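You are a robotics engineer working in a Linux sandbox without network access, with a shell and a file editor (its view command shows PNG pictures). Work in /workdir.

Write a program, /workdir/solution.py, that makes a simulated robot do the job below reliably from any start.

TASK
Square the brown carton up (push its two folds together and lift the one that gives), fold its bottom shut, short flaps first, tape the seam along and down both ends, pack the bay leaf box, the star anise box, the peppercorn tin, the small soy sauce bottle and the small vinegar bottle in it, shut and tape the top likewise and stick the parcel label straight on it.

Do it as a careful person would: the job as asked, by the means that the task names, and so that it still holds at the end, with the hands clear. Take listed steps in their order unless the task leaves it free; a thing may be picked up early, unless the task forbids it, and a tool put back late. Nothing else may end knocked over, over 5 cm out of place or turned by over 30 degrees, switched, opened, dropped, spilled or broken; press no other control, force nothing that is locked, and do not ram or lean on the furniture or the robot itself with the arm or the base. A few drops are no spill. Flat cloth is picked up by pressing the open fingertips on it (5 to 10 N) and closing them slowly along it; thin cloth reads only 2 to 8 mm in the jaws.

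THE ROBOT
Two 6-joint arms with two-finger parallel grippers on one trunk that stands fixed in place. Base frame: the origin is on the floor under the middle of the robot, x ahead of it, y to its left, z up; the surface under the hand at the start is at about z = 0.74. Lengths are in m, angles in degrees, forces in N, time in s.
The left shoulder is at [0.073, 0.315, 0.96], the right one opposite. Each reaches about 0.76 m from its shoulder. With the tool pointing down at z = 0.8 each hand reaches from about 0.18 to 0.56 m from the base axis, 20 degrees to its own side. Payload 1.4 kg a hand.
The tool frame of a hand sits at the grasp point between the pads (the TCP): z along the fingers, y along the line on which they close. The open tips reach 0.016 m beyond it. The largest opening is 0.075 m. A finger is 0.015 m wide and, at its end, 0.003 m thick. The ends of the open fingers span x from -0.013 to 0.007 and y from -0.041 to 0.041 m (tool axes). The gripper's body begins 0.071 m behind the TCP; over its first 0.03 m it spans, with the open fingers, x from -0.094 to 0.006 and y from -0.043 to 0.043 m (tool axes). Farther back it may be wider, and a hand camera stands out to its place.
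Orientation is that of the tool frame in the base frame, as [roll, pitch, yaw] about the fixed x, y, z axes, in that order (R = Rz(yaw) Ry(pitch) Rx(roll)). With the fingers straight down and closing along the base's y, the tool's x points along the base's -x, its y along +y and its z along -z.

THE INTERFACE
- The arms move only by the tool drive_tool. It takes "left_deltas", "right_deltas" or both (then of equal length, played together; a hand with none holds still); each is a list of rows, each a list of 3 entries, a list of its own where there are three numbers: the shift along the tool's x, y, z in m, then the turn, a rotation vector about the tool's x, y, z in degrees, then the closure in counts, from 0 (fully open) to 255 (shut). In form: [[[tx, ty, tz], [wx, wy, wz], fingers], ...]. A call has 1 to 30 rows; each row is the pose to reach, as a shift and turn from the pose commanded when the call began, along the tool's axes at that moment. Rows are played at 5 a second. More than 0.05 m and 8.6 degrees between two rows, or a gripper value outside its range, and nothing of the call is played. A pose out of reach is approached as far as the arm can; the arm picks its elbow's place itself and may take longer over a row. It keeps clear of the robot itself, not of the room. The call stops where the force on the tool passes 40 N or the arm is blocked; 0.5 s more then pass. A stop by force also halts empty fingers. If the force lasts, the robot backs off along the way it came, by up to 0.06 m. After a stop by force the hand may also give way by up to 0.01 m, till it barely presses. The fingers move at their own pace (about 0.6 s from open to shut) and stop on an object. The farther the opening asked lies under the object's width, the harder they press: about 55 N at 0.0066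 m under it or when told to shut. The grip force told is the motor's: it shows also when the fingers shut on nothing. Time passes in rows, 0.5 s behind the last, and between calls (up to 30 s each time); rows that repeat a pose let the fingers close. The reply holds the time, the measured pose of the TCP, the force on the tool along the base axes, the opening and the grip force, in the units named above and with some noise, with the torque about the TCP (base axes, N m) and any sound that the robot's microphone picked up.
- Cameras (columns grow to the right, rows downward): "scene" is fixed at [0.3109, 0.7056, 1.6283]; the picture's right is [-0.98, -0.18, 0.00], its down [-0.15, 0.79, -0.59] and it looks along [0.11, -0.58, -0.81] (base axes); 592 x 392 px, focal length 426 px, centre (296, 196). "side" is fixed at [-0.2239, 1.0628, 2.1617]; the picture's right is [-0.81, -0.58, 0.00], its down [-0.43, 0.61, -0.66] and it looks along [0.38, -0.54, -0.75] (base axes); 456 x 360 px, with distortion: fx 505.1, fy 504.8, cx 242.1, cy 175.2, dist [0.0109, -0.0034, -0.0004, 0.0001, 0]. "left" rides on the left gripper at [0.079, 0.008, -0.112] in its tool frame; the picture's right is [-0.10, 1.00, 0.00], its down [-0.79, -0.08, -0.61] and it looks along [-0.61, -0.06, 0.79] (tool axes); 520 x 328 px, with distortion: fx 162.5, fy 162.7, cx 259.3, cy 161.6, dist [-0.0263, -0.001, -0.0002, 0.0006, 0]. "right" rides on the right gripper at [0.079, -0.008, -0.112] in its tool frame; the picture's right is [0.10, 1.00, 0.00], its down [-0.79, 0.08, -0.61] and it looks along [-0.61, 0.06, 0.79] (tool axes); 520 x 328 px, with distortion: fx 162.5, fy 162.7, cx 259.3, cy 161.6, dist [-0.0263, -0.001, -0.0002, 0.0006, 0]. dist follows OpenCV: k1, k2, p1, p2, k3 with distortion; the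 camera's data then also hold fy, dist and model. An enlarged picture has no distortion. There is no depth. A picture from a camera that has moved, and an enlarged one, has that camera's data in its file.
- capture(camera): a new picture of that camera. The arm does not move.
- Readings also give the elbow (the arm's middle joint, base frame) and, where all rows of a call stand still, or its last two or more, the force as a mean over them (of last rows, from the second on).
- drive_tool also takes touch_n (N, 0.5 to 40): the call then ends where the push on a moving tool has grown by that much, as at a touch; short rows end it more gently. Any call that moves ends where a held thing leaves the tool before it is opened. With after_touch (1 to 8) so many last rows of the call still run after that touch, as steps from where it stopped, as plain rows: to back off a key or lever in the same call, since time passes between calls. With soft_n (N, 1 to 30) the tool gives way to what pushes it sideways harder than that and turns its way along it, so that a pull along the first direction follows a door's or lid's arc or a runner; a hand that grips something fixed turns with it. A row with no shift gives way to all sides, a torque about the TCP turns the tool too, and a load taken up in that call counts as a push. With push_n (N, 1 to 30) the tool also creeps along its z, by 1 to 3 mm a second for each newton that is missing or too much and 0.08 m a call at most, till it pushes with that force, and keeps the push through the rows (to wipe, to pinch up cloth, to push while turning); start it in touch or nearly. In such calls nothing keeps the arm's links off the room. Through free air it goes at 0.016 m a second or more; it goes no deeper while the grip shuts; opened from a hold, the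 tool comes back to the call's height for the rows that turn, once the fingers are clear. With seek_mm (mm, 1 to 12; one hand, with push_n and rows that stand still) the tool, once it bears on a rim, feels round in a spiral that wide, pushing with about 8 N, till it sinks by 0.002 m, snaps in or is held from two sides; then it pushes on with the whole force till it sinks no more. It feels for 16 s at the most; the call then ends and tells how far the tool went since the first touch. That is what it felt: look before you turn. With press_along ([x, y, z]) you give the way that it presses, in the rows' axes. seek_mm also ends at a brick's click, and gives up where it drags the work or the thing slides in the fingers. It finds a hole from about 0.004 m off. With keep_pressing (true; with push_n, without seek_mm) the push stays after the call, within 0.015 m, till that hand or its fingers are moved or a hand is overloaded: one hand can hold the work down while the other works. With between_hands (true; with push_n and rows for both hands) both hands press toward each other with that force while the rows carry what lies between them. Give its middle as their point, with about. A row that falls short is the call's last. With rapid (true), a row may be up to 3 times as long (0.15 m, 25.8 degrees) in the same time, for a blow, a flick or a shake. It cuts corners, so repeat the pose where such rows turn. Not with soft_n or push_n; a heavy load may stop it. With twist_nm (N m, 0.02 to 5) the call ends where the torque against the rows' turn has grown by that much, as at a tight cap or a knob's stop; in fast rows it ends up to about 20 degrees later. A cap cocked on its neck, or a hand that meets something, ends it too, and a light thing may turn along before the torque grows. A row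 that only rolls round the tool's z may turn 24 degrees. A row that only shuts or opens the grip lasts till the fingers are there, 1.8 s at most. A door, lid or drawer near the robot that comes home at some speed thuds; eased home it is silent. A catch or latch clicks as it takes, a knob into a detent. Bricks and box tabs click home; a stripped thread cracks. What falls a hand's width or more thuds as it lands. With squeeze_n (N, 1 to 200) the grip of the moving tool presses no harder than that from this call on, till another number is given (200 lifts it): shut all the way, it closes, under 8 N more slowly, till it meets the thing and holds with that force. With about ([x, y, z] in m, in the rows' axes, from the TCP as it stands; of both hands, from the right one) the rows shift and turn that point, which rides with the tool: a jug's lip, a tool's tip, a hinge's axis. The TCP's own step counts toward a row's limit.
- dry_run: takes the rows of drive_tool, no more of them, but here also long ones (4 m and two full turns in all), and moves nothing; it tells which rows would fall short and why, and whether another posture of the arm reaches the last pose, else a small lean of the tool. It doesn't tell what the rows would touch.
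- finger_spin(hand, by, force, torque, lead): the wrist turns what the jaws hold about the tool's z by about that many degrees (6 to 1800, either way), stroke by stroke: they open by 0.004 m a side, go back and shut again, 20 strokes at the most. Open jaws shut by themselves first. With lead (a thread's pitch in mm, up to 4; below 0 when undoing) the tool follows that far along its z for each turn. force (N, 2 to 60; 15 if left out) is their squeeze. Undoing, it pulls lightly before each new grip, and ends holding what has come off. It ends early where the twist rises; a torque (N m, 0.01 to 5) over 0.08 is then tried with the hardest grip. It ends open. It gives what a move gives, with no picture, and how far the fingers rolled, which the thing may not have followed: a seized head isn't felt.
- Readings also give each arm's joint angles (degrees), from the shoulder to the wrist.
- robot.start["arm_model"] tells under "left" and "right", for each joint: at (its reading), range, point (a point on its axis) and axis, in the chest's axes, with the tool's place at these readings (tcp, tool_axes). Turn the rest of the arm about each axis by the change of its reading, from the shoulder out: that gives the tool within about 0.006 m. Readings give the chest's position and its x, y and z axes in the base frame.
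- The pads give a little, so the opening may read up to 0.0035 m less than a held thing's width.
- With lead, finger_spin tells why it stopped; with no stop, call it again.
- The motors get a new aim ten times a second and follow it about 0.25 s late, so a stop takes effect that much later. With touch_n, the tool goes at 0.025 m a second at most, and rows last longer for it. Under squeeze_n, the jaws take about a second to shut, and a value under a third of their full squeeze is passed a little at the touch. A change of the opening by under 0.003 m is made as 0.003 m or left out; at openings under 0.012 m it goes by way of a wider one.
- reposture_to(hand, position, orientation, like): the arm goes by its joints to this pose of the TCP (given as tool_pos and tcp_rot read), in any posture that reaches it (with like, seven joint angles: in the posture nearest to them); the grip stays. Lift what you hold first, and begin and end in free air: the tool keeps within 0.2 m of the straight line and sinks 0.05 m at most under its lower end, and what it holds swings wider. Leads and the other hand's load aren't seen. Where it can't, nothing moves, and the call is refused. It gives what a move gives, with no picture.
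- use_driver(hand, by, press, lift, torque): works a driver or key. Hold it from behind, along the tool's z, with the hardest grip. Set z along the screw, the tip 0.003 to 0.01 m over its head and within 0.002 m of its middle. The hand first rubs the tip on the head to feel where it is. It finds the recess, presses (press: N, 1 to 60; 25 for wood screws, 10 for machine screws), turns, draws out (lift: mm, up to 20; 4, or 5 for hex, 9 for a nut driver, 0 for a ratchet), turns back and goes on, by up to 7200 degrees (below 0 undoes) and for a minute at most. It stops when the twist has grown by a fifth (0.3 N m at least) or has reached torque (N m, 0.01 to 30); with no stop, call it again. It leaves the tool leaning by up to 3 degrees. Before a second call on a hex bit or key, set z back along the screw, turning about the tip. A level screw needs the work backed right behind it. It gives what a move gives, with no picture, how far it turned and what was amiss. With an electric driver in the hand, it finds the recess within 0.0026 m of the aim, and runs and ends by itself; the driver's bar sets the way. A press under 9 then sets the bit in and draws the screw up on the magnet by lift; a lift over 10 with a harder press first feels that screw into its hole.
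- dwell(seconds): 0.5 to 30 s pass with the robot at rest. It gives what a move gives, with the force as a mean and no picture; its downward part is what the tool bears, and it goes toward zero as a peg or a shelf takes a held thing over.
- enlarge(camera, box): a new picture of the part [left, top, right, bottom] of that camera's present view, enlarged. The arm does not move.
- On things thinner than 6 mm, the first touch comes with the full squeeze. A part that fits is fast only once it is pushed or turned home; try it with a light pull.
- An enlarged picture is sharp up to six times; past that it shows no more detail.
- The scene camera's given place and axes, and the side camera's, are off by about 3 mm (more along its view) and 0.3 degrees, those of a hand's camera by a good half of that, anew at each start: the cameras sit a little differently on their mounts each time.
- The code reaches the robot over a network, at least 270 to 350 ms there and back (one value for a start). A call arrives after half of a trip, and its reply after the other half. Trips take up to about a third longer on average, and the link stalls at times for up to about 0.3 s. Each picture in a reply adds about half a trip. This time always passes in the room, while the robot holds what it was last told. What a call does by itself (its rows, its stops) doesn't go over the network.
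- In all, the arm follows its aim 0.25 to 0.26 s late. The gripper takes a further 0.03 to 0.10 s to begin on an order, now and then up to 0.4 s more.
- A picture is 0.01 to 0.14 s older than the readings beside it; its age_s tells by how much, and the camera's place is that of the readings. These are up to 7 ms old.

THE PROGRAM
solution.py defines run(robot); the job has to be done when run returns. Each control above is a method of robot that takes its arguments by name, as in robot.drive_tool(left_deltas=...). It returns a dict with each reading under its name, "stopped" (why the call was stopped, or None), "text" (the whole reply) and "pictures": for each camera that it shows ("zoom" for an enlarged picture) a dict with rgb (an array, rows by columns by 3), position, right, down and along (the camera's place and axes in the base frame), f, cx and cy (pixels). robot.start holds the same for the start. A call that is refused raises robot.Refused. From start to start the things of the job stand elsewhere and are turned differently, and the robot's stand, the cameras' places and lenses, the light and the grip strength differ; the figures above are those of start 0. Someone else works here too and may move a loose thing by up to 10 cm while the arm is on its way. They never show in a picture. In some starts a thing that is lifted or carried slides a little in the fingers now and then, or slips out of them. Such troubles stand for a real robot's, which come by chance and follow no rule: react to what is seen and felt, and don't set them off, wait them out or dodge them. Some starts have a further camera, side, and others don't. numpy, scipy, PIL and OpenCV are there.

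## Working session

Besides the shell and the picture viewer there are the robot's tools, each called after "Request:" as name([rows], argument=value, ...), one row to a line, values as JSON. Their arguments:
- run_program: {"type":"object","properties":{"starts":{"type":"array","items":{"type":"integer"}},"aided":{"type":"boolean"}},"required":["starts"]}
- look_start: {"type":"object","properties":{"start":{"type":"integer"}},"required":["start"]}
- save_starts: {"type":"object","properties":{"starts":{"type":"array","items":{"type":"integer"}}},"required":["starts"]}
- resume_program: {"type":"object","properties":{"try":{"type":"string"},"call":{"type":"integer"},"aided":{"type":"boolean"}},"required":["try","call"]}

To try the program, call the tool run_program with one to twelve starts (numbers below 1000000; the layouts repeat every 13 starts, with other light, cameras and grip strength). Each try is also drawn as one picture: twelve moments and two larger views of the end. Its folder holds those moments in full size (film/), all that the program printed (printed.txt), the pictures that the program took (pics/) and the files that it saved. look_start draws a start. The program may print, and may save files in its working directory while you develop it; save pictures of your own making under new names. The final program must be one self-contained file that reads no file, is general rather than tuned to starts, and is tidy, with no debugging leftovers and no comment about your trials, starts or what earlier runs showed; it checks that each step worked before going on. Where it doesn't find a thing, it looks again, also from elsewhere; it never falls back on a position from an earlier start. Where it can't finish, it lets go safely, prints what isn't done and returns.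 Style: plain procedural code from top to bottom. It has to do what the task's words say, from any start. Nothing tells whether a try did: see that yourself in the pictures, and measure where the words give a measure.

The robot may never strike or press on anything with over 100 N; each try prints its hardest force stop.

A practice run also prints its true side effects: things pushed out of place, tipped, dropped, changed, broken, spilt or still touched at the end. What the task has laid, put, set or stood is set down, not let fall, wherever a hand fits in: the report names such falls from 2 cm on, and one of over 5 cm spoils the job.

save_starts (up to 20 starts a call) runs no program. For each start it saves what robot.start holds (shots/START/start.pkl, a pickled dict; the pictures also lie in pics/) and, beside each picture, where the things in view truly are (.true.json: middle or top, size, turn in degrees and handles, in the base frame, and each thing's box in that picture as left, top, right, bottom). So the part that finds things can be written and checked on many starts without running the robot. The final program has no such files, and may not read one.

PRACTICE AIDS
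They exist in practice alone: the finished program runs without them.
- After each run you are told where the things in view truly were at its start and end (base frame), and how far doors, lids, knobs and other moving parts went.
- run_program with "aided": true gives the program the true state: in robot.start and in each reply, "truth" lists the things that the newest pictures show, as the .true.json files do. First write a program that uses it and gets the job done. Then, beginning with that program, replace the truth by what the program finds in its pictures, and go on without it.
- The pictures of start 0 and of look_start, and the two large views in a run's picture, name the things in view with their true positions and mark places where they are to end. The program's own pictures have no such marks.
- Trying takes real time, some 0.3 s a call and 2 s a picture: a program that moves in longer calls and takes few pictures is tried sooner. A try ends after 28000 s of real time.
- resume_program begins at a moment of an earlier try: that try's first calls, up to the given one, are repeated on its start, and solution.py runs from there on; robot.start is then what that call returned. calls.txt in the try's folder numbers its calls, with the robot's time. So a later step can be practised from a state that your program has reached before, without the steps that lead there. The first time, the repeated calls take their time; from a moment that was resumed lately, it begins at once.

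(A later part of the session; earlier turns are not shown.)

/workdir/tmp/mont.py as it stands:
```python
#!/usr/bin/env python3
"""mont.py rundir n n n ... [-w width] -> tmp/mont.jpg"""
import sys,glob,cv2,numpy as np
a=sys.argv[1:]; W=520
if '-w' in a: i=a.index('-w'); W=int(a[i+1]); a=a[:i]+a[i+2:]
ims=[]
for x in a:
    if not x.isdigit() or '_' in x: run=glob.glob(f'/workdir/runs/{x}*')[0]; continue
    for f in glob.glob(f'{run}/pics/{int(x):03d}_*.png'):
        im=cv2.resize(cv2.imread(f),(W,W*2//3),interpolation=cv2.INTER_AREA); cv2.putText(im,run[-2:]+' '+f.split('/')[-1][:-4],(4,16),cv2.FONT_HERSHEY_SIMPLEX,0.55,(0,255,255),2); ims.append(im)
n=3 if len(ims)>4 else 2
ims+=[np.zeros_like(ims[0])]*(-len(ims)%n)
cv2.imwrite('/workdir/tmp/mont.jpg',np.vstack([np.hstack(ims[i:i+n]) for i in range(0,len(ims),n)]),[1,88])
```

```bash
cd /workdir && cat new/d_see.py new/e_things.py | grep -v "#dbg" | sed -n 1,330p
```

```text
# ---------------------------------------------------------------- pictures

LENS = np.array([0.079, 0.0, -0.112])


def about(point, six):
    return pose(point) @ nudge(six) @ pose(-point)


def camera_pose(picture):
    """Where the camera truly was: its given pose, put right by what is known of the arm or the stand."""
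    camera, given = picture["camera"], picture["given"]
    if camera not in HANDS:
        return S["stands"][camera] @ given
    return truly(camera, picture["read"]) @ ARM[camera]["mount"] @ inv(picture["read"]) @ given


def robot_balls():
    balls = []
    for hand in HANDS:
        T = here(hand)
        q, _, links = postures(ARM[hand], T[None])
        points = forward(ARM[hand], q[0])[1]
        balls += [carried(T, hand_balls(width(hand))), np.column_stack([links[0], LINK_RADII]), beads(points[0], points[1], 0.06), beads(points[1], points[2], 0.045)]
    return np.vstack(balls)


def develop(camera, given, read, balls):
    """A picture without distortion, with its camera's true pose and, for each pixel, how far one sees before the robot is in the way."""
    rgb, f, cx, cy = np.ascontiguousarray(given["rgb"]), given["f"], given["cx"], given["cy"]
    valid = np.ones(rgb.shape[:2], np.uint8)
    if given.get("dist") is not None:
        lens = np.array([[f, 0, cx], [0, given["fy"], cy], [0, 0, 1]])
        cx, cy, size = cx + 20, cy + 10, (rgb.shape[1] + 40, rgb.shape[0] + 20)
        maps = cv2.initUndistortRectifyMap(lens, np.array(given["dist"], float), None, np.array([[f, 0, cx], [0, f, cy], [0, 0, 1]]), size, cv2.CV_32FC1)
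        rgb, valid = cv2.remap(rgb, *maps, cv2.INTER_CUBIC, borderMode=cv2.BORDER_REPLICATE), cv2.remap(valid, *maps, cv2.INTER_NEAREST)
    axes = Rot.from_matrix(np.column_stack([given["right"], given["down"], given["along"]])).as_matrix()
    picture = dict(camera=camera, rgb=rgb, f=f, centre=np.array([cx, cy]), given=pose(given["position"], axes), read=read)
    picture["T"] = camera_pose(picture)
    h, w = valid.shape
    ways = rays(picture, np.stack(np.meshgrid(np.arange(0, w, 3) + 1, np.arange(0, h, 3) + 1), -1)).astype(np.float32)
    sight = np.full(ways.shape[:2], 9.0, np.float32)
    for ball in balls:
        to = (ball[:3] - picture["T"][:3, 3]).astype(np.float32)
        if to @ to > (ball[3] + 0.03) ** 2:
            along = ways @ to
            hit = (along > 0) & (to @ to - along ** 2 < (ball[3] + 0.004) ** 2)
            sight[hit] = np.minimum(sight[hit], along[hit])
    sight = cv2.erode(sight, np.ones((3, 3), np.uint8)).repeat(3, 0).repeat(3, 1)[:h, :w]
    picture["sight"] = sight * cv2.erode(valid, np.ones((5, 5), np.uint8), borderValue=0)
    return picture


def look(camera, middle=None, radius=0.2):
    """A new picture; a fixed camera is enlarged on a place if one is given."""
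    if middle is None or camera in HANDS:
        reply = S["robot"].capture(camera=camera)
        given = reply["pictures"][camera]
    else:
        whole = S["whole"][camera]
        uv, distance = project(whole, middle)
        size = np.array(whole["size"], float)
        half = size / 2 * min(2 * whole["f"] * radius / distance / size[1], 0.99)
        uv = np.clip(uv - whole["shift"], half, size - half)
        reply = S["robot"].enlarge(camera=camera, box=[round(v) for v in np.r_[uv - half, uv + half]])
        given = reply["pictures"]["zoom"]
    picture = develop(camera, given, read_pose(camera) if camera in HANDS else None, robot_balls())
    return picture


def project(picture, points):
    """Pixels and distances of points."""
    d = (np.asarray(points) - picture["T"][:3, 3]) @ picture["T"][:3, :3]
    return picture["centre"] + picture["f"] * d[..., :2] / np.maximum(d[..., 2:], 1e-3), np.linalg.norm(d, axis=-1)


def rays(picture, uv):
    xy = (np.asarray(uv) - picture["centre"]) / picture["f"]
    return unit(np.concatenate([xy, np.ones_like(xy[..., :1])], -1)) @ picture["T"][:3, :3].T


def on_level(picture, uv, z):
    way, eye = rays(picture, uv), picture["T"][:3, 3]
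    return eye + way * (z - eye[2]) / np.minimum(way[..., 2:], -1e-3)


def sample(image, uv, how=cv2.INTER_LINEAR):
    """An image's values at pixels; zero outside it."""
    flat = np.clip(uv.reshape(-1, 2), -9, 9999).astype(np.float32)
    padded = np.concatenate([flat, np.zeros((-len(flat) % 256 or 256, 2), np.float32)]).reshape(-1, 256, 2)
    return cv2.remap(image, padded, None, how).reshape((-1,) + image.shape[2:])[:len(flat)].reshape(uv.shape[:-1] + image.shape[2:])


def in_sight(picture, points):
    uv, distance = project(picture, points)
    return sample(picture["sight"], uv, cv2.INTER_NEAREST) > distance + 0.01


# ---------------------------------------------------------------- measuring the arms

SURVEY = [(14, 20, 89, 62, 118, 101), (-23, 34, 94, 73, 54, 70), (-21, 22, 112, 14, 24, 41), (-23, 49, 73, 75, 22, 6),
          (42, -28, 91, 67, 107, -12), (33, 5, 131, 11, 145, -26), (38, 8, 135, 15, 153, -77), (28, 13, 101, 56, 86, -89)]
VIEWS = [aim([0, 0, -1], X)] + [aim([a, b, -0.3], -UP) for a, b in ((1, 0), (0, 1), (0, -1), (-1, 0))]
ARM_DOUBT = [0.008] * 3 + [0.05] * 3 + [0.005] * 3 + [0.007, 0.02, 0.007] + [0.0025] * 3 + [0.004] * 3
STAND_DOUBT = [0.0035] * 3 + [0.005] * 3


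def landmarks(picture):
    """Directions (in the camera's axes) and descriptions of the marks in a picture, found in views that are square to the room."""
    sift = cv2.SIFT_create(contrastThreshold=0.012, edgeThreshold=12)
    grey, free = cv2.cvtColor(picture["rgb"], cv2.COLOR_RGB2GRAY), (picture["sight"] > 5).astype(np.uint8)
    f = 260 if picture["camera"] in HANDS else 330
    n = int(1.1 * f)
    grid = np.stack([*np.meshgrid(np.arange(-n, n) / f, np.arange(-n, n) / f), np.ones((2 * n, 2 * n))], -1)
    ways, looks = [], []
    for view in VIEWS:
        uv = project(picture, picture["T"][:3, 3] + grid @ view.T)[0]
        mask = cv2.erode(sample(free, uv, cv2.INTER_NEAREST), np.ones((9, 9), np.uint8))
        if mask.mean() < 0.03:
            continue
        image = sample(grey, uv, cv2.INTER_CUBIC)
        found = sorted(sift.detect(image, mask), key=lambda mark: -mark.response)[:500]
        marks = [cv2.KeyPoint(*at, size, 0, 0, octave) for at, size, octave in {(m.pt, m.size, m.octave) for m in found if m.size > 2.2}]
        if marks:
            marks, described = sift.compute(image, marks)
            at = (np.array([mark.pt for mark in marks]) - n) / f
            ways.append(unit(np.column_stack([at, np.ones(len(at))])) @ view.T @ picture["T"][:3, :3])
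            looks.append(np.sqrt(described / described.sum(1, keepdims=True)))
    return np.vstack(ways), np.vstack(looks)


def skew(a, b, base):
    """By what angle two lines of sight, from the two ends of a base, miss each other."""
    na, nb = np.cross(base, a), np.cross(base, b)
    return (na * b).sum(-1) / np.sqrt((na ** 2).sum(-1) + (nb ** 2).sum(-1) + 1e-12)


def same_marks(pictures):
    """Rows of (one picture, another, the direction of a mark in the one, its direction in the other)."""
    marks, rows = [landmarks(picture) for picture in pictures], []
    for i, j in itertools.combinations(range(len(pictures)), 2):
        (a, looks_a), (b, looks_b), A, B = marks[i], marks[j], pictures[i]["T"], pictures[j]["T"]
        base = B[:3, 3] - A[:3, 3]
        if np.linalg.norm(base) > 0.04:
            alike = looks_a @ looks_b.T
            k = alike.argmax(1)
            second = np.where(b[k] @ b.T > 0.9997, 0, alike).max(1)
            good = (alike.argmax(0)[k] == np.arange(len(a))) & (1 - alike.max(1) < 0.56 * (1 - second))
            good &= np.abs(skew(a @ A[:3, :3].T, b[k] @ B[:3, :3].T, base)) < 0.11
            if good.sum() >= 5:
                rows += [(i, j, *a[n], *b[k[n]]) for n in np.flatnonzero(good)]
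    return np.array(rows).reshape(-1, 8)


def set_flaws(flaws):
    for hand, own in zip(HANDS, flaws[:36].reshape(2, 3, 6)):
        ARM[hand].update(off=np.degrees(own[0]), seat=about(READ[hand]["point"][0], own[1]), mount=about(LENS, own[2]))
    for (camera, whole), own in zip(S["whole"].items(), flaws[36:].reshape(-1, 6)):
        S["stands"][camera] = about(whole["given"][:3, 3], own)


def tip_height(T):
    return apply(T, [[-0.013, 0, 0.016], [0.007, 0, 0.016]])[:, 2].min()


def solve_flaws(pictures, rows, touches=()):
    """Finds the joints' offsets and the seats of arms and cameras under which all the pictures agree; returns how many marks bear them out.

    Touches are (hand, pose as read, height of what the fingertips rested on)."""
    first, second = rows[:, :2].astype(int).T
    doubt = np.array(ARM_DOUBT * 2 + STAND_DOUBT * len(S["whole"]))

    def misses(flaws):
        set_flaws(flaws)
        T = np.array([camera_pose(picture) for picture in pictures])
        A, B = T[first], T[second]
        return np.r_[skew(np.einsum("nij,nj->ni", A[:, :3, :3], rows[:, 2:5]), np.einsum("nij,nj->ni", B[:, :3, :3], rows[:, 5:]), B[:, :3, 3] - A[:, :3, 3]),
                     [tip_height(truly(hand, read)) - height for hand, read, height in touches]]

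    flaws, pair = np.zeros(len(doubt)), first * len(pictures) + second
    for scale in (0.06, 0.04, 0.02, 0.012, 0.008, 0.005, 0.004, 0.004, 0.004):
        miss = misses(flaws)
        slopes = np.column_stack([(misses(flaws + step) - miss) / 1e-5 for step in 1e-5 * np.eye(len(flaws))])
        weight = 1 / (1 + (miss[:len(rows)] / scale) ** 2) ** 2
        weight = np.r_[weight / scale ** 2 / (1 + np.bincount(pair, weight)[pair] / 15), [0.001 ** -2] * len(touches)]
        flaws = flaws - np.linalg.solve(slopes.T @ (slopes * weight[:, None]) + np.diag(doubt ** -2), slopes.T @ (weight * miss) + flaws / doubt ** 2)
    good = np.abs(misses(flaws)) < 0.006
    for picture in pictures:
        picture["T"] = camera_pose(picture)
    return good.sum()


def open_cameras():
    S.update(stands={}, whole={})
    for camera, given in S["robot"].start["pictures"].items():
        if camera not in HANDS:
            S["stands"][camera] = pose()
            whole = develop(camera, given, None, robot_balls())
            S["whole"][camera] = dict(whole, size=given["rgb"].shape[1::-1], shift=whole["centre"] - [given["cx"], given["cy"]])


def measure_arms():
    """Looks round with both hands, high over the table, and learns where the arms truly are; returns the pictures and their marks."""
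    high = [block(pose(), [0.2, -1, 0.6], [1.2, 1, 0.85]), block(pose(), [0.58, -0.35, 0.6], [1.2, 0.45, 1.06])]
    for hand in ("right", "left"):
        travel(hand, rest_pose(hand), high)
    pictures = list(S["whole"].values())
    for shift in (0, 7):
        for q in SURVEY:
            ends = {hand: forward(ARM[hand], np.add(q, [shift, -shift, 0, 0, 0, shift]))[0] for hand in HANDS}
            play({hand: way_to(hand, ends[hand], high + [block(pose(), [-0.3, 0, 0.6], [1, -SIDE[hand], 1.6])]) for hand in HANDS})
            pictures += [look(hand) for hand in HANDS]
        rows = same_marks(pictures)
        if solve_flaws(pictures, rows) > 500:
            return pictures, rows
    raise Trouble("the pictures do not show where the arms are")


# ---------------------------------------------------------------- finding the coloured things

def patch(colour, middle, u, v, step=0.005):
    """Probes (place, normal, area, colour) on a rectangle with half sides u and v; it faces along u x v."""
    a, b = (np.linspace(-1, 1, 2 * max(2, round(2 * np.linalg.norm(w) / step)) + 1)[1::2] for w in (u, v))
    places = (middle + a[:, None, None] * u + b[:, None] * v).reshape(-1, 3)
    normal = np.cross(u, v)
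    return np.column_stack([places, np.tile([*unit(normal), 4 * np.linalg.norm(normal) / len(places), COLOURS.index(colour)], (len(places), 1))])


def brick(colour, low, high, faces="xXyYZ", step=0.005):
    middle, half = (np.array(high) + low) / 2, np.diag(np.subtract(high, low)) / 2
    parts = []
    for face in faces:
        k, sign = "xyz".index(face.lower()), 1 if face.isupper() else -1
        parts.append(patch(colour, middle + sign * half[k], sign * half[(k + 1) % 3], half[(k + 2) % 3], step))
    return np.vstack(parts)


def frame_of(colour, low, high, wide, z=0.0):
    """Probes on a flat band round a rectangle."""
    (x0, y0), (x1, y1) = low, high
    sides = [(x0 - wide, y0, x0, y1), (x1, y0, x1 + wide, y1), (x0, y0 - wide, x1, y0), (x0, y1, x1, y1 + wide)]
    return np.vstack([brick(colour, [a, b, z - 0.001], [c, d, z], "Z", 0.008) for a, b, c, d in sides])


def turned(profile, middle=NONE, step=0.004):
    """Probes on a turned shape; its profile is a list of (colour, radius, height, next radius, next height), going up and in."""
    rows = []
    for colour, r0, z0, r1, z1 in profile:
        length = math.hypot(r1 - r0, z1 - z0)
        rings = max(1, round(length / step))
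        for s in (np.arange(rings) + 0.5) / rings:
            r, z = r0 + s * (r1 - r0), z0 + s * (z1 - z0)
            n = max(5, round(2 * math.pi * r / step))
            for a in (np.arange(n) + s * rings) * 360 / n:
                out = np.array([cos(a), sin(a), 0])
                rows.append([*(middle + r * out + z * UP), *((out * (z1 - z0) + UP * (r0 - r1)) / length), 2 * math.pi * r / n * length / rings, COLOURS.index(colour)])
    return np.array(rows)


def spice_box(colour, size):
    x, y, z = np.array(size) / 2
    return np.vstack([brick(colour, [-x, -y, -z], [x, y, z], "xXyYz"), brick(colour, [-x, y / 2, 0], [x, y, z], "Z"), brick("bright", [-x, -y, 0], [x, y / 2, z], "Z")])


def weighed(probes, factor):
    return probes * [1, 1, 1, 1, 1, 1, factor, 1]


def bottle(cap, contents):
    body = [("white", 0.022, 0.005, 0.022, 0.039), (cap, 0.022, 0.039, 0.022, 0.046), (contents, 0.022, 0.047, 0.02, 0.058), (contents, 0.02, 0.058, 0.0135, 0.066)]
    return np.vstack([turned(body, -0.0405 * UP), weighed(turned([(cap, 0.0125, 0.067, 0.0125, 0.081), (cap, 0.0125, 0.081, 0, 0.081)], -0.0405 * UP, 0.003), 4)])


COLOURS = ["bright", "white", "green", "blue", "red", "orange", "roll", "purple", "dark", "wood", "table", "other", "dull"]
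GOODS = {
    "bay leaf box": dict(size=np.array([0.048, 0.085, 0.032]), round=False, probes=spice_box("green", [0.048, 0.085, 0.032])),
    "star anise box": dict(size=np.array([0.045, 0.065, 0.04]), round=False, probes=spice_box("orange", [0.045, 0.065, 0.04])),
    "peppercorn tin": dict(size=np.array([0.05, 0.05, 0.056]), round=True, probes=turned(
        [("white", 0.024, 0.004, 0.024, 0.036), ("dark", 0.024, 0.038, 0.024, 0.043), ("white", 0.025, 0.045, 0.025, 0.056), ("white", 0.025, 0.056, 0, 0.056),
         ("other", 0.035, 0.064, 0.029, 0.056)], -0.028 * UP)),
    "small soy sauce bottle": dict(size=np.array([0.044, 0.044, 0.081]), round=True, probes=bottle("green", "dark")),
    "small vinegar bottle": dict(size=np.array([0.044, 0.044, 0.081]), round=True, probes=bottle("blue", "wood"))}
HUB = np.array([0.039, 0.01, 0.0])
GUN_PROBES = np.vstack([brick("red", [-0.1535, -0.028, -0.018], [-0.03, -0.006, 0.018], "xyYZ", 0.006),
                        turned([("red", 0.037, 0.028, 0, 0.028)], HUB, 0.006),
                        weighed(turned([("roll", 0.053, -0.022, 0.053, 0.025), ("roll", 0.053, 0.025, 0.04, 0.025)], HUB, 0.006), 0.4)])
LABEL_PROBES = brick("bright", [-0.038, -0.057, -0.001], [0.038, 0.057, 0], "Z")
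HALF_LABEL_PROBES = np.vstack([LABEL_PROBES, weighed(frame_of("dull", [-0.038, -0.057], [0.038, 0.057], 0.012), 2)])
HALF_LABEL_PROBES = HALF_LABEL_PROBES[HALF_LABEL_PROBES[:, 1] > 0]
FEEDER_PROBES = np.vstack([brick("dark", [-0.058, -0.026, -0.075], [0.058, 0.082, 0], "xXY", 0.012), brick("dark", [-0.058, 0.059, -0.01], [0.058, 0.082, 0], "Z"),
                           brick("dark", [-0.058, -0.026, -0.01], [-0.04, 0.059, 0], "Z"), brick("dark", [0.04, -0.026, -0.01], [0.058, 0.059, 0], "Z")])
TRAY_PROBES = np.vstack([frame_of("purple", [-0.08, -0.14], [0.08, 0.14], 0.013), frame_of("wood", [-0.1, -0.16], [0.1, 0.16], 0.008)])
BOARD = pose(NONE, aim([-sin(60), 0, cos(60)], UP))
BOARD_PROBES = np.vstack([frame_of("white", [-0.2, 0.012], [0.2, 0.293], 0.012), frame_of("other", [-0.212, 0], [0.212, 0.305], 0.02),
                          weighed(brick("white", [-0.2, 0, -0.001], [0.2, 0.3, 0], "Z", 0.02), 0.3)])
TABLE_GRID = np.stack([*np.meshgrid(np.arange(0.3, 0.75, 0.01), np.arange(-0.6, 0.65, 0.01))], -1).reshape(-1, 2)


def ramp(value, none, full):
    return np.clip((value - none) / (full - none), 0, 1)


def colours(picture):
    """For each of the colours a map of how much of it there is; the table's wood is the standard for hue and brightness."""
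    if "colours" not in picture:
        logs = np.log(cv2.GaussianBlur(picture["rgb"].astype(np.float32), (0, 0), 0.7) + 8)
        hues = np.dstack([logs[..., 0] - logs[..., 1], logs[..., 2] - logs[..., 1], logs.mean(2)])
        spots = np.column_stack([TABLE_GRID, np.full(len(TABLE_GRID), TABLE)])
        wood = sample(hues, project(picture, spots[in_sight(picture, spots)])[0])
        wood = wood[(np.abs(wood[:, 0] - 0.28) < 0.17) & (np.abs(wood[:, 1] + 0.39) < 0.17)]
        known = S.setdefault("wood", {})
        if len(wood) > 150:
            known[picture["camera"]] = np.r_[np.median(wood[:, :2], 0), np.percentile(wood[:, 2], 60)]
        a, b, light = (hues - known.get(picture["camera"], [0.27, -0.39, 4.8])).astype(np.float32).transpose(2, 0, 1)
        grey = ramp(np.hypot(a + 0.18, b - 0.29), 0.25, 0.14)
        maps = dict(
            bright=ramp(light, -0.1, 0.2) * ramp(b - a, 0.12, 0.25), white=grey * ramp(light, -0.85, -0.5),
            green=ramp(a, -0.25, -0.38) * ramp(b + a, 0.05, -0.1), blue=ramp(b, 0.42, 0.55) * ramp(a, -0.15, -0.28),
            red=ramp(a, 0.03, 0.15) * ramp(a + b, 0.25, 0.45) * ramp(b - a, 0.4, 0.2), orange=ramp(a, 0.08, 0.2) * ramp(b, 0.25, 0.1),
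            roll=ramp(a - b, 0.08, 0.25), purple=ramp(b, 0.38, 0.52) * ramp(a, -0.2, -0.08),
            dark=ramp(light, -0.1, -0.35) * ramp(b, 0, 0.12) * ramp(b, 0.58, 0.45), wood=ramp(np.hypot(a, b), 0.26, 0.14))
        maps["table"] = maps["wood"] * ramp(light, -0.65, -0.4)
        maps["other"] = 1 - maps["white"] * ramp(light, -0.3, 0)
        maps["dull"] = 1 - maps["bright"]
        picture["colours"] = np.vstack([(255 * maps[name]).astype(np.uint8) for name in COLOURS])
    return picture["colours"]


def hue_at(picture, uv, colour):
    """From -1 (not this colour) to 1, at some pixels."""
```

```bash
cd /workdir && sed -n 806,840p runs/116_start1016/calls.txt | tr '\n' ';'; echo; grep -n "enlarge\|capture" runs/116_start1016/calls.txt | tail -48 | cut -d: -f1 | tr '\n' ' '; python3 tmp/mont.py 116_start1016 857 858 859 873 874 876 878 879 880 -w 600; cat new/g_room.py | sed -n 60,160p | grep -v "#dbg"; cat new/f_shapes.py
```

```text
806 1648.2 s drive_tool;807 1649.9 s drive_tool;808 1651.0 s drive_tool;809 1652.1 s drive_tool;810 1653.2 s drive_tool;811 1655.0 s dwell;812 1656.1 s drive_tool;813 1657.3 s drive_tool;814 1658.4 s drive_tool;815 1659.9 s drive_tool;816 1662.7 s drive_tool;817 1663.8 s reposture_to;818 1668.8 s drive_tool;819 1669.1 s enlarge;820 1669.6 s enlarge;821 1670.1 s capture;822 1670.7 s capture;823 1677.2 s drive_tool;824 1677.6 s enlarge;825 1678.1 s enlarge;826 1678.6 s capture;827 1680.5 s drive_tool;828 1681.5 s drive_tool;829 1683.2 s drive_tool;830 1684.2 s drive_tool;831 1686.3 s drive_tool;832 1689.5 s drive_tool;833 1694.2 s drive_tool;834 1694.6 s enlarge;835 1695.1 s enlarge;836 1695.8 s enlarge;837 1696.4 s enlarge;838 1696.9 s capture;839 1697.4 s capture;840 1700.0 s drive_tool;
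760 761 764 765 766 767 771 772 773 774 798 799 800 801 803 804 805 819 820 821 822 824 825 826 834 835 836 837 838 839 849 850 851 852 906 907 908 909 910 911 912 913 915 916 917 931 932 933     def fit(toppled):
        yaws, z = [0] if good["round"] and not toppled else np.arange(-180, 180, 15), floor + good["size"][0 if toppled else 2] / 2
        return find(pictures, good["probes"], z, low, high, yaws, step / (1 + (len(yaws) == 1)), pose(NONE, rot(X, 90 * toppled)), None if any_way else old)

    fits = map(fit, (False, True) if any_way and good["round"] else [old is not None and old[2, 2] < 0.9])
    return max(fits, key=lambda found: sum(colour_match(picture, good["probes"], found[0][None])[0] for picture in pictures))


def search(name, pictures, near=None, within=0.13, step=0.012, any_way=False):
    """A thing's pose and whether it shows clearly; it is sought near a place if one is given."""
    low, high = ((0.25, -0.7), (0.8, 0.75)) if near is None else (near[:2] - within, near[:2] + within)
    pictures = [without(picture, known_blocks(name, "feeder" if name == "label" else "tray")) for picture in pictures]
    if name == "carton":
        T, score = find_flat(pictures, np.maximum(low, (0.3, -0.15)), np.minimum(high, (0.66, 0.4)), S["things"].get(name))
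    elif name == "board":
        T, score = find(pictures, BOARD_PROBES, TABLE + 0.005, (0.52, -0.3), (0.85, 0.25), np.arange(-18, 19, 6), 1.5 * step, BOARD)
    elif name == "gun":
        T, score = find(pictures, GUN_PROBES, GUN_LYING, low, high, np.arange(-180, 180, 12), 1.5 * step)
    elif name == "label":
        T, score = find(pictures, np.vstack([LABEL_PROBES, weighed(FEEDER_PROBES, 0.5)]), TABLE + 0.075, low, high, np.arange(-140, -39, 10), 1.3 * step)
    elif name == "tray":
        T, score = find(pictures, TRAY_PROBES, TABLE + 0.012, np.maximum(low, (0.3, 0)), high, np.arange(0, 180, 7.5), step)
    else:
        T, score = find_good(name, pictures, low, high, step, any_way)
    return T, score > 0.4


def find_all(pictures):
    things, S["edges"] = {}, table_edges(pictures)
    S["things"] = things
    for name in ["carton", "board", "gun", "label", "tray", *sorted(GOODS, key=lambda name: "tin" in name)]:
        near = things["tray"][:3, 3] if name in GOODS else None
        T, clear = search(name, pictures, near, 0.15)
        if not clear:
            T, clear = search(name, glance(T[:3, 3], 0.3) + pictures, near, 0.2, 0.008)
        if not clear:
            raise Trouble(f"the {name} is not to be seen")
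        things[name] = T
    things["feeder"] = things["label"]


def survey():
    open_cameras()
    pictures, rows = measure_arms()
    S.update(survey=([{key: picture[key] for key in ("camera", "given", "read")} for picture in pictures], rows), upper=None, lower=None)
    for hand in HANDS:
        travel(hand, rest_pose(hand), [block(pose(), [0.2, -1, 0.6], [1.2, 1, 0.85])])
    pictures += [look(camera, np.array([0.48, y, TABLE]), 0.22) for camera in S["whole"] for y in (-0.35, 0.0, 0.4)] + [look(hand) for hand in HANDS]
    find_all(pictures)


def lookout(hand, place, facing=UP):
    """A free pose from which a hand's camera sees a place well, from the side that the place faces."""
    T = forward(ARM[hand], np.random.default_rng(0).uniform([-55, -25, 50, -10, 30, -100], [55, 60, 140, 75, 150, 100], (6000, 6)))[0]
    to = place - T[:, :3, 3] - T[:, :3, :3] @ LENS
    view = np.minimum((unit(to) * (T[:, :3, :3] @ [-0.2, 0, 0.98])).sum(1), 0.85) + np.minimum(-unit(to) @ facing, 0.65) - 2 * np.abs(np.linalg.norm(to, axis=1) - 0.27)
    few = np.argsort(-view)[:600]
    score = ease(hand, T[few], room(), other_arm(hand), width(hand), S["load"][hand], 0.06, 0.0)
    return T[few][(2 * np.minimum(score, 0.7) + view[few]).argmax()]


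def look_out(hands, place):
    """Sends some hands to where they see a place well; returns where they came from."""
    stations = {hand: told(hand) for hand in reversed(list(hands))}
    for hand in hands:
        travel(hand, lookout(hand, place), room())
    return stations


def has_stayed(name, T, stations):
    """Notes a thing's new pose and tells whether it is about the old one; if so, hands that went to look return to their stations."""
    S["things"][name], stayed = T, close(S["things"][name], T, 0.02, 11)
    for hand in stations if stayed else ():
        travel(hand, stations[hand], room())
    return stayed


def look_again(name, hands=HANDS):
    """Finds a thing anew near where it was last seen, at need from elsewhere; tells whether it has stayed there."""
    place, pictures = S["things"][name][:3, 3], []
    for k, (radius, within, step) in enumerate(((0.25 if name == "carton" else 0.2, 0.13, 0.012), (0.33, 0.13, 0.008), (0.3, 0.25, 0.009))):
        stations = look_out(hands if k == 2 else (), place)
        pictures = pictures * (k < 2) + glance(place, radius, hands)
        T, clear = search(name, pictures, place, within, step)
        if clear:
            S["last seen in"] = pictures
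            return has_stayed(name, T, stations)
    raise Trouble(f"the {name} is not to be seen")


# ---------------------------------------------------------------- the shapes of carton and tape gun

HALF = np.array([0.075, 0.11, 0.049])
CARD, FLAP, SHORT_FLAP = 0.0035, 0.0775, 0.0765
FLAPS = {"left": Y, "right": -Y, "far": X, "near": -X}
OPEN = dict.fromkeys(FLAPS, 0.0)
SHUT = dict.fromkeys(FLAPS, 90.0)
ON_FLAPS, ON_SIDE, ON_BOTTOM = HALF[2] + FLAP, HALF[0] + CARD, HALF[2] + CARD
TOP, END, TAPE = HALF[2] + CARD, HALF[1] + CARD, 0.048


def flap_frame(name, angle, end=1):
    """A frame on a flap's hinge, in the carton's frame: x along the hinge, y out of the flap's outer face, z toward its free edge."""
    out, up = FLAPS[name], end * UP
    z, y = cos(angle) * up - sin(angle) * out, cos(angle) * out + sin(angle) * up
    return pose(out * HALF + up * (HALF[2] - CARD * (name in HANDS)), np.column_stack([np.cross(y, z), y, z]))


def panels(upper, lower):
    """The walls and flaps of the squared carton, by name, each as a frame and two corners."""
    parts = {}
    for name in FLAPS:
        wide, long, inset = (HALF[0], SHORT_FLAP, CARD) if name in HANDS else (HALF[1], FLAP, 0)
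        parts[name + " wall"] = flap_frame(name, 0), [-wide, 0, 2 * (inset - HALF[2])], [wide, CARD, 0]
        parts[name] = flap_frame(name, upper[name]), [0.003 - wide, 0, 0], [wide - 0.003, CARD, long]
        parts[name + " below"] = flap_frame(name, lower[name], -1), [0.003 - wide, 0, 0], [wide - 0.003, CARD, long]
    return parts


def carton_blocks(B, upper, lower, but=()):
    return [block(B @ F, low, high) for name, (F, low, high) in panels(upper, lower).items() if name not in but]


def flap_grip(name, angle, along, slant, flip, deep, tilt=0.0):
    """The tool's pose, in the carton's frame, for pinching a flap with fingers that slant along its free edge."""
    R = rot(X, -tilt) @ aim([-sin(slant), 0, -cos(slant)], flip * Y)
    return flap_frame(name, angle) @ pose([along, CARD / 2, FLAP - deep], R)


def tipped(xy, yaw, tip, lift=0.0):
    """The carton resting on the table, from lying with its upper flaps toward the robot (tip 0) to standing (tip 90)."""
    return pose([*xy, TABLE + ON_FLAPS * sin(tip) + ON_SIDE * cos(tip) + lift], rot(UP, yaw) @ rot(Y, tip - 90))


ROLLER, ROLLER_RADIUS = np.array([0.1415, -0.0505, 0.0]), 0.012
GUN_WEIGHT, GUN_MIDDLE, GUN_LYING = 4.0, np.array([0.02, 0.0, 0.0]), TABLE + 0.029
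GUN_BALLS = np.vstack([beads([-0.14, -0.017, 0], [-0.04, -0.017, 0], 0.017), [[*(HUB + 0.027 * rot(UP, a)[0]), 0.029] for a in range(0, 360, 60)],
                       beads(ROLLER - 0.017 * UP, ROLLER + 0.017 * UP, ROLLER_RADIUS, n=3), beads([0.105, -0.025, -0.011], [0.105, -0.025, 0.011], 0.018, n=2)])
HANDLE = np.array([-0.066, -0.017, -0.003])
CARRYING = np.array([pose(HANDLE, leaning(0, lean, roll)) for roll, leans in ((0, (30, 20, 10, 40, 0, -10)), (180, (10, 0, 20, -10, -20))) for lean in leans])
WORKING = pose(HANDLE, leaning(0, 10, 180))


def gun_blocks(G):
    return [block(G, [-0.1535, -0.028, -0.018], [-0.026, -0.006, 0.018]), block(G, [-0.03, -0.045, -0.029], [0.092, 0.063, 0.029]),
            block(G, [0.09, -0.063, -0.029], [0.154, -0.01, 0.029])]


def rolling(y, z, slope):
    """The gun, in the carton's frame, with its roller over the seam at y and z and its handle rising at a slope toward +y."""
    R = rot(UP, -90) @ rot(Y, slope) @ rot(X, 90)
    return pose([0, y, z] - R @ ROLLER, R)
```

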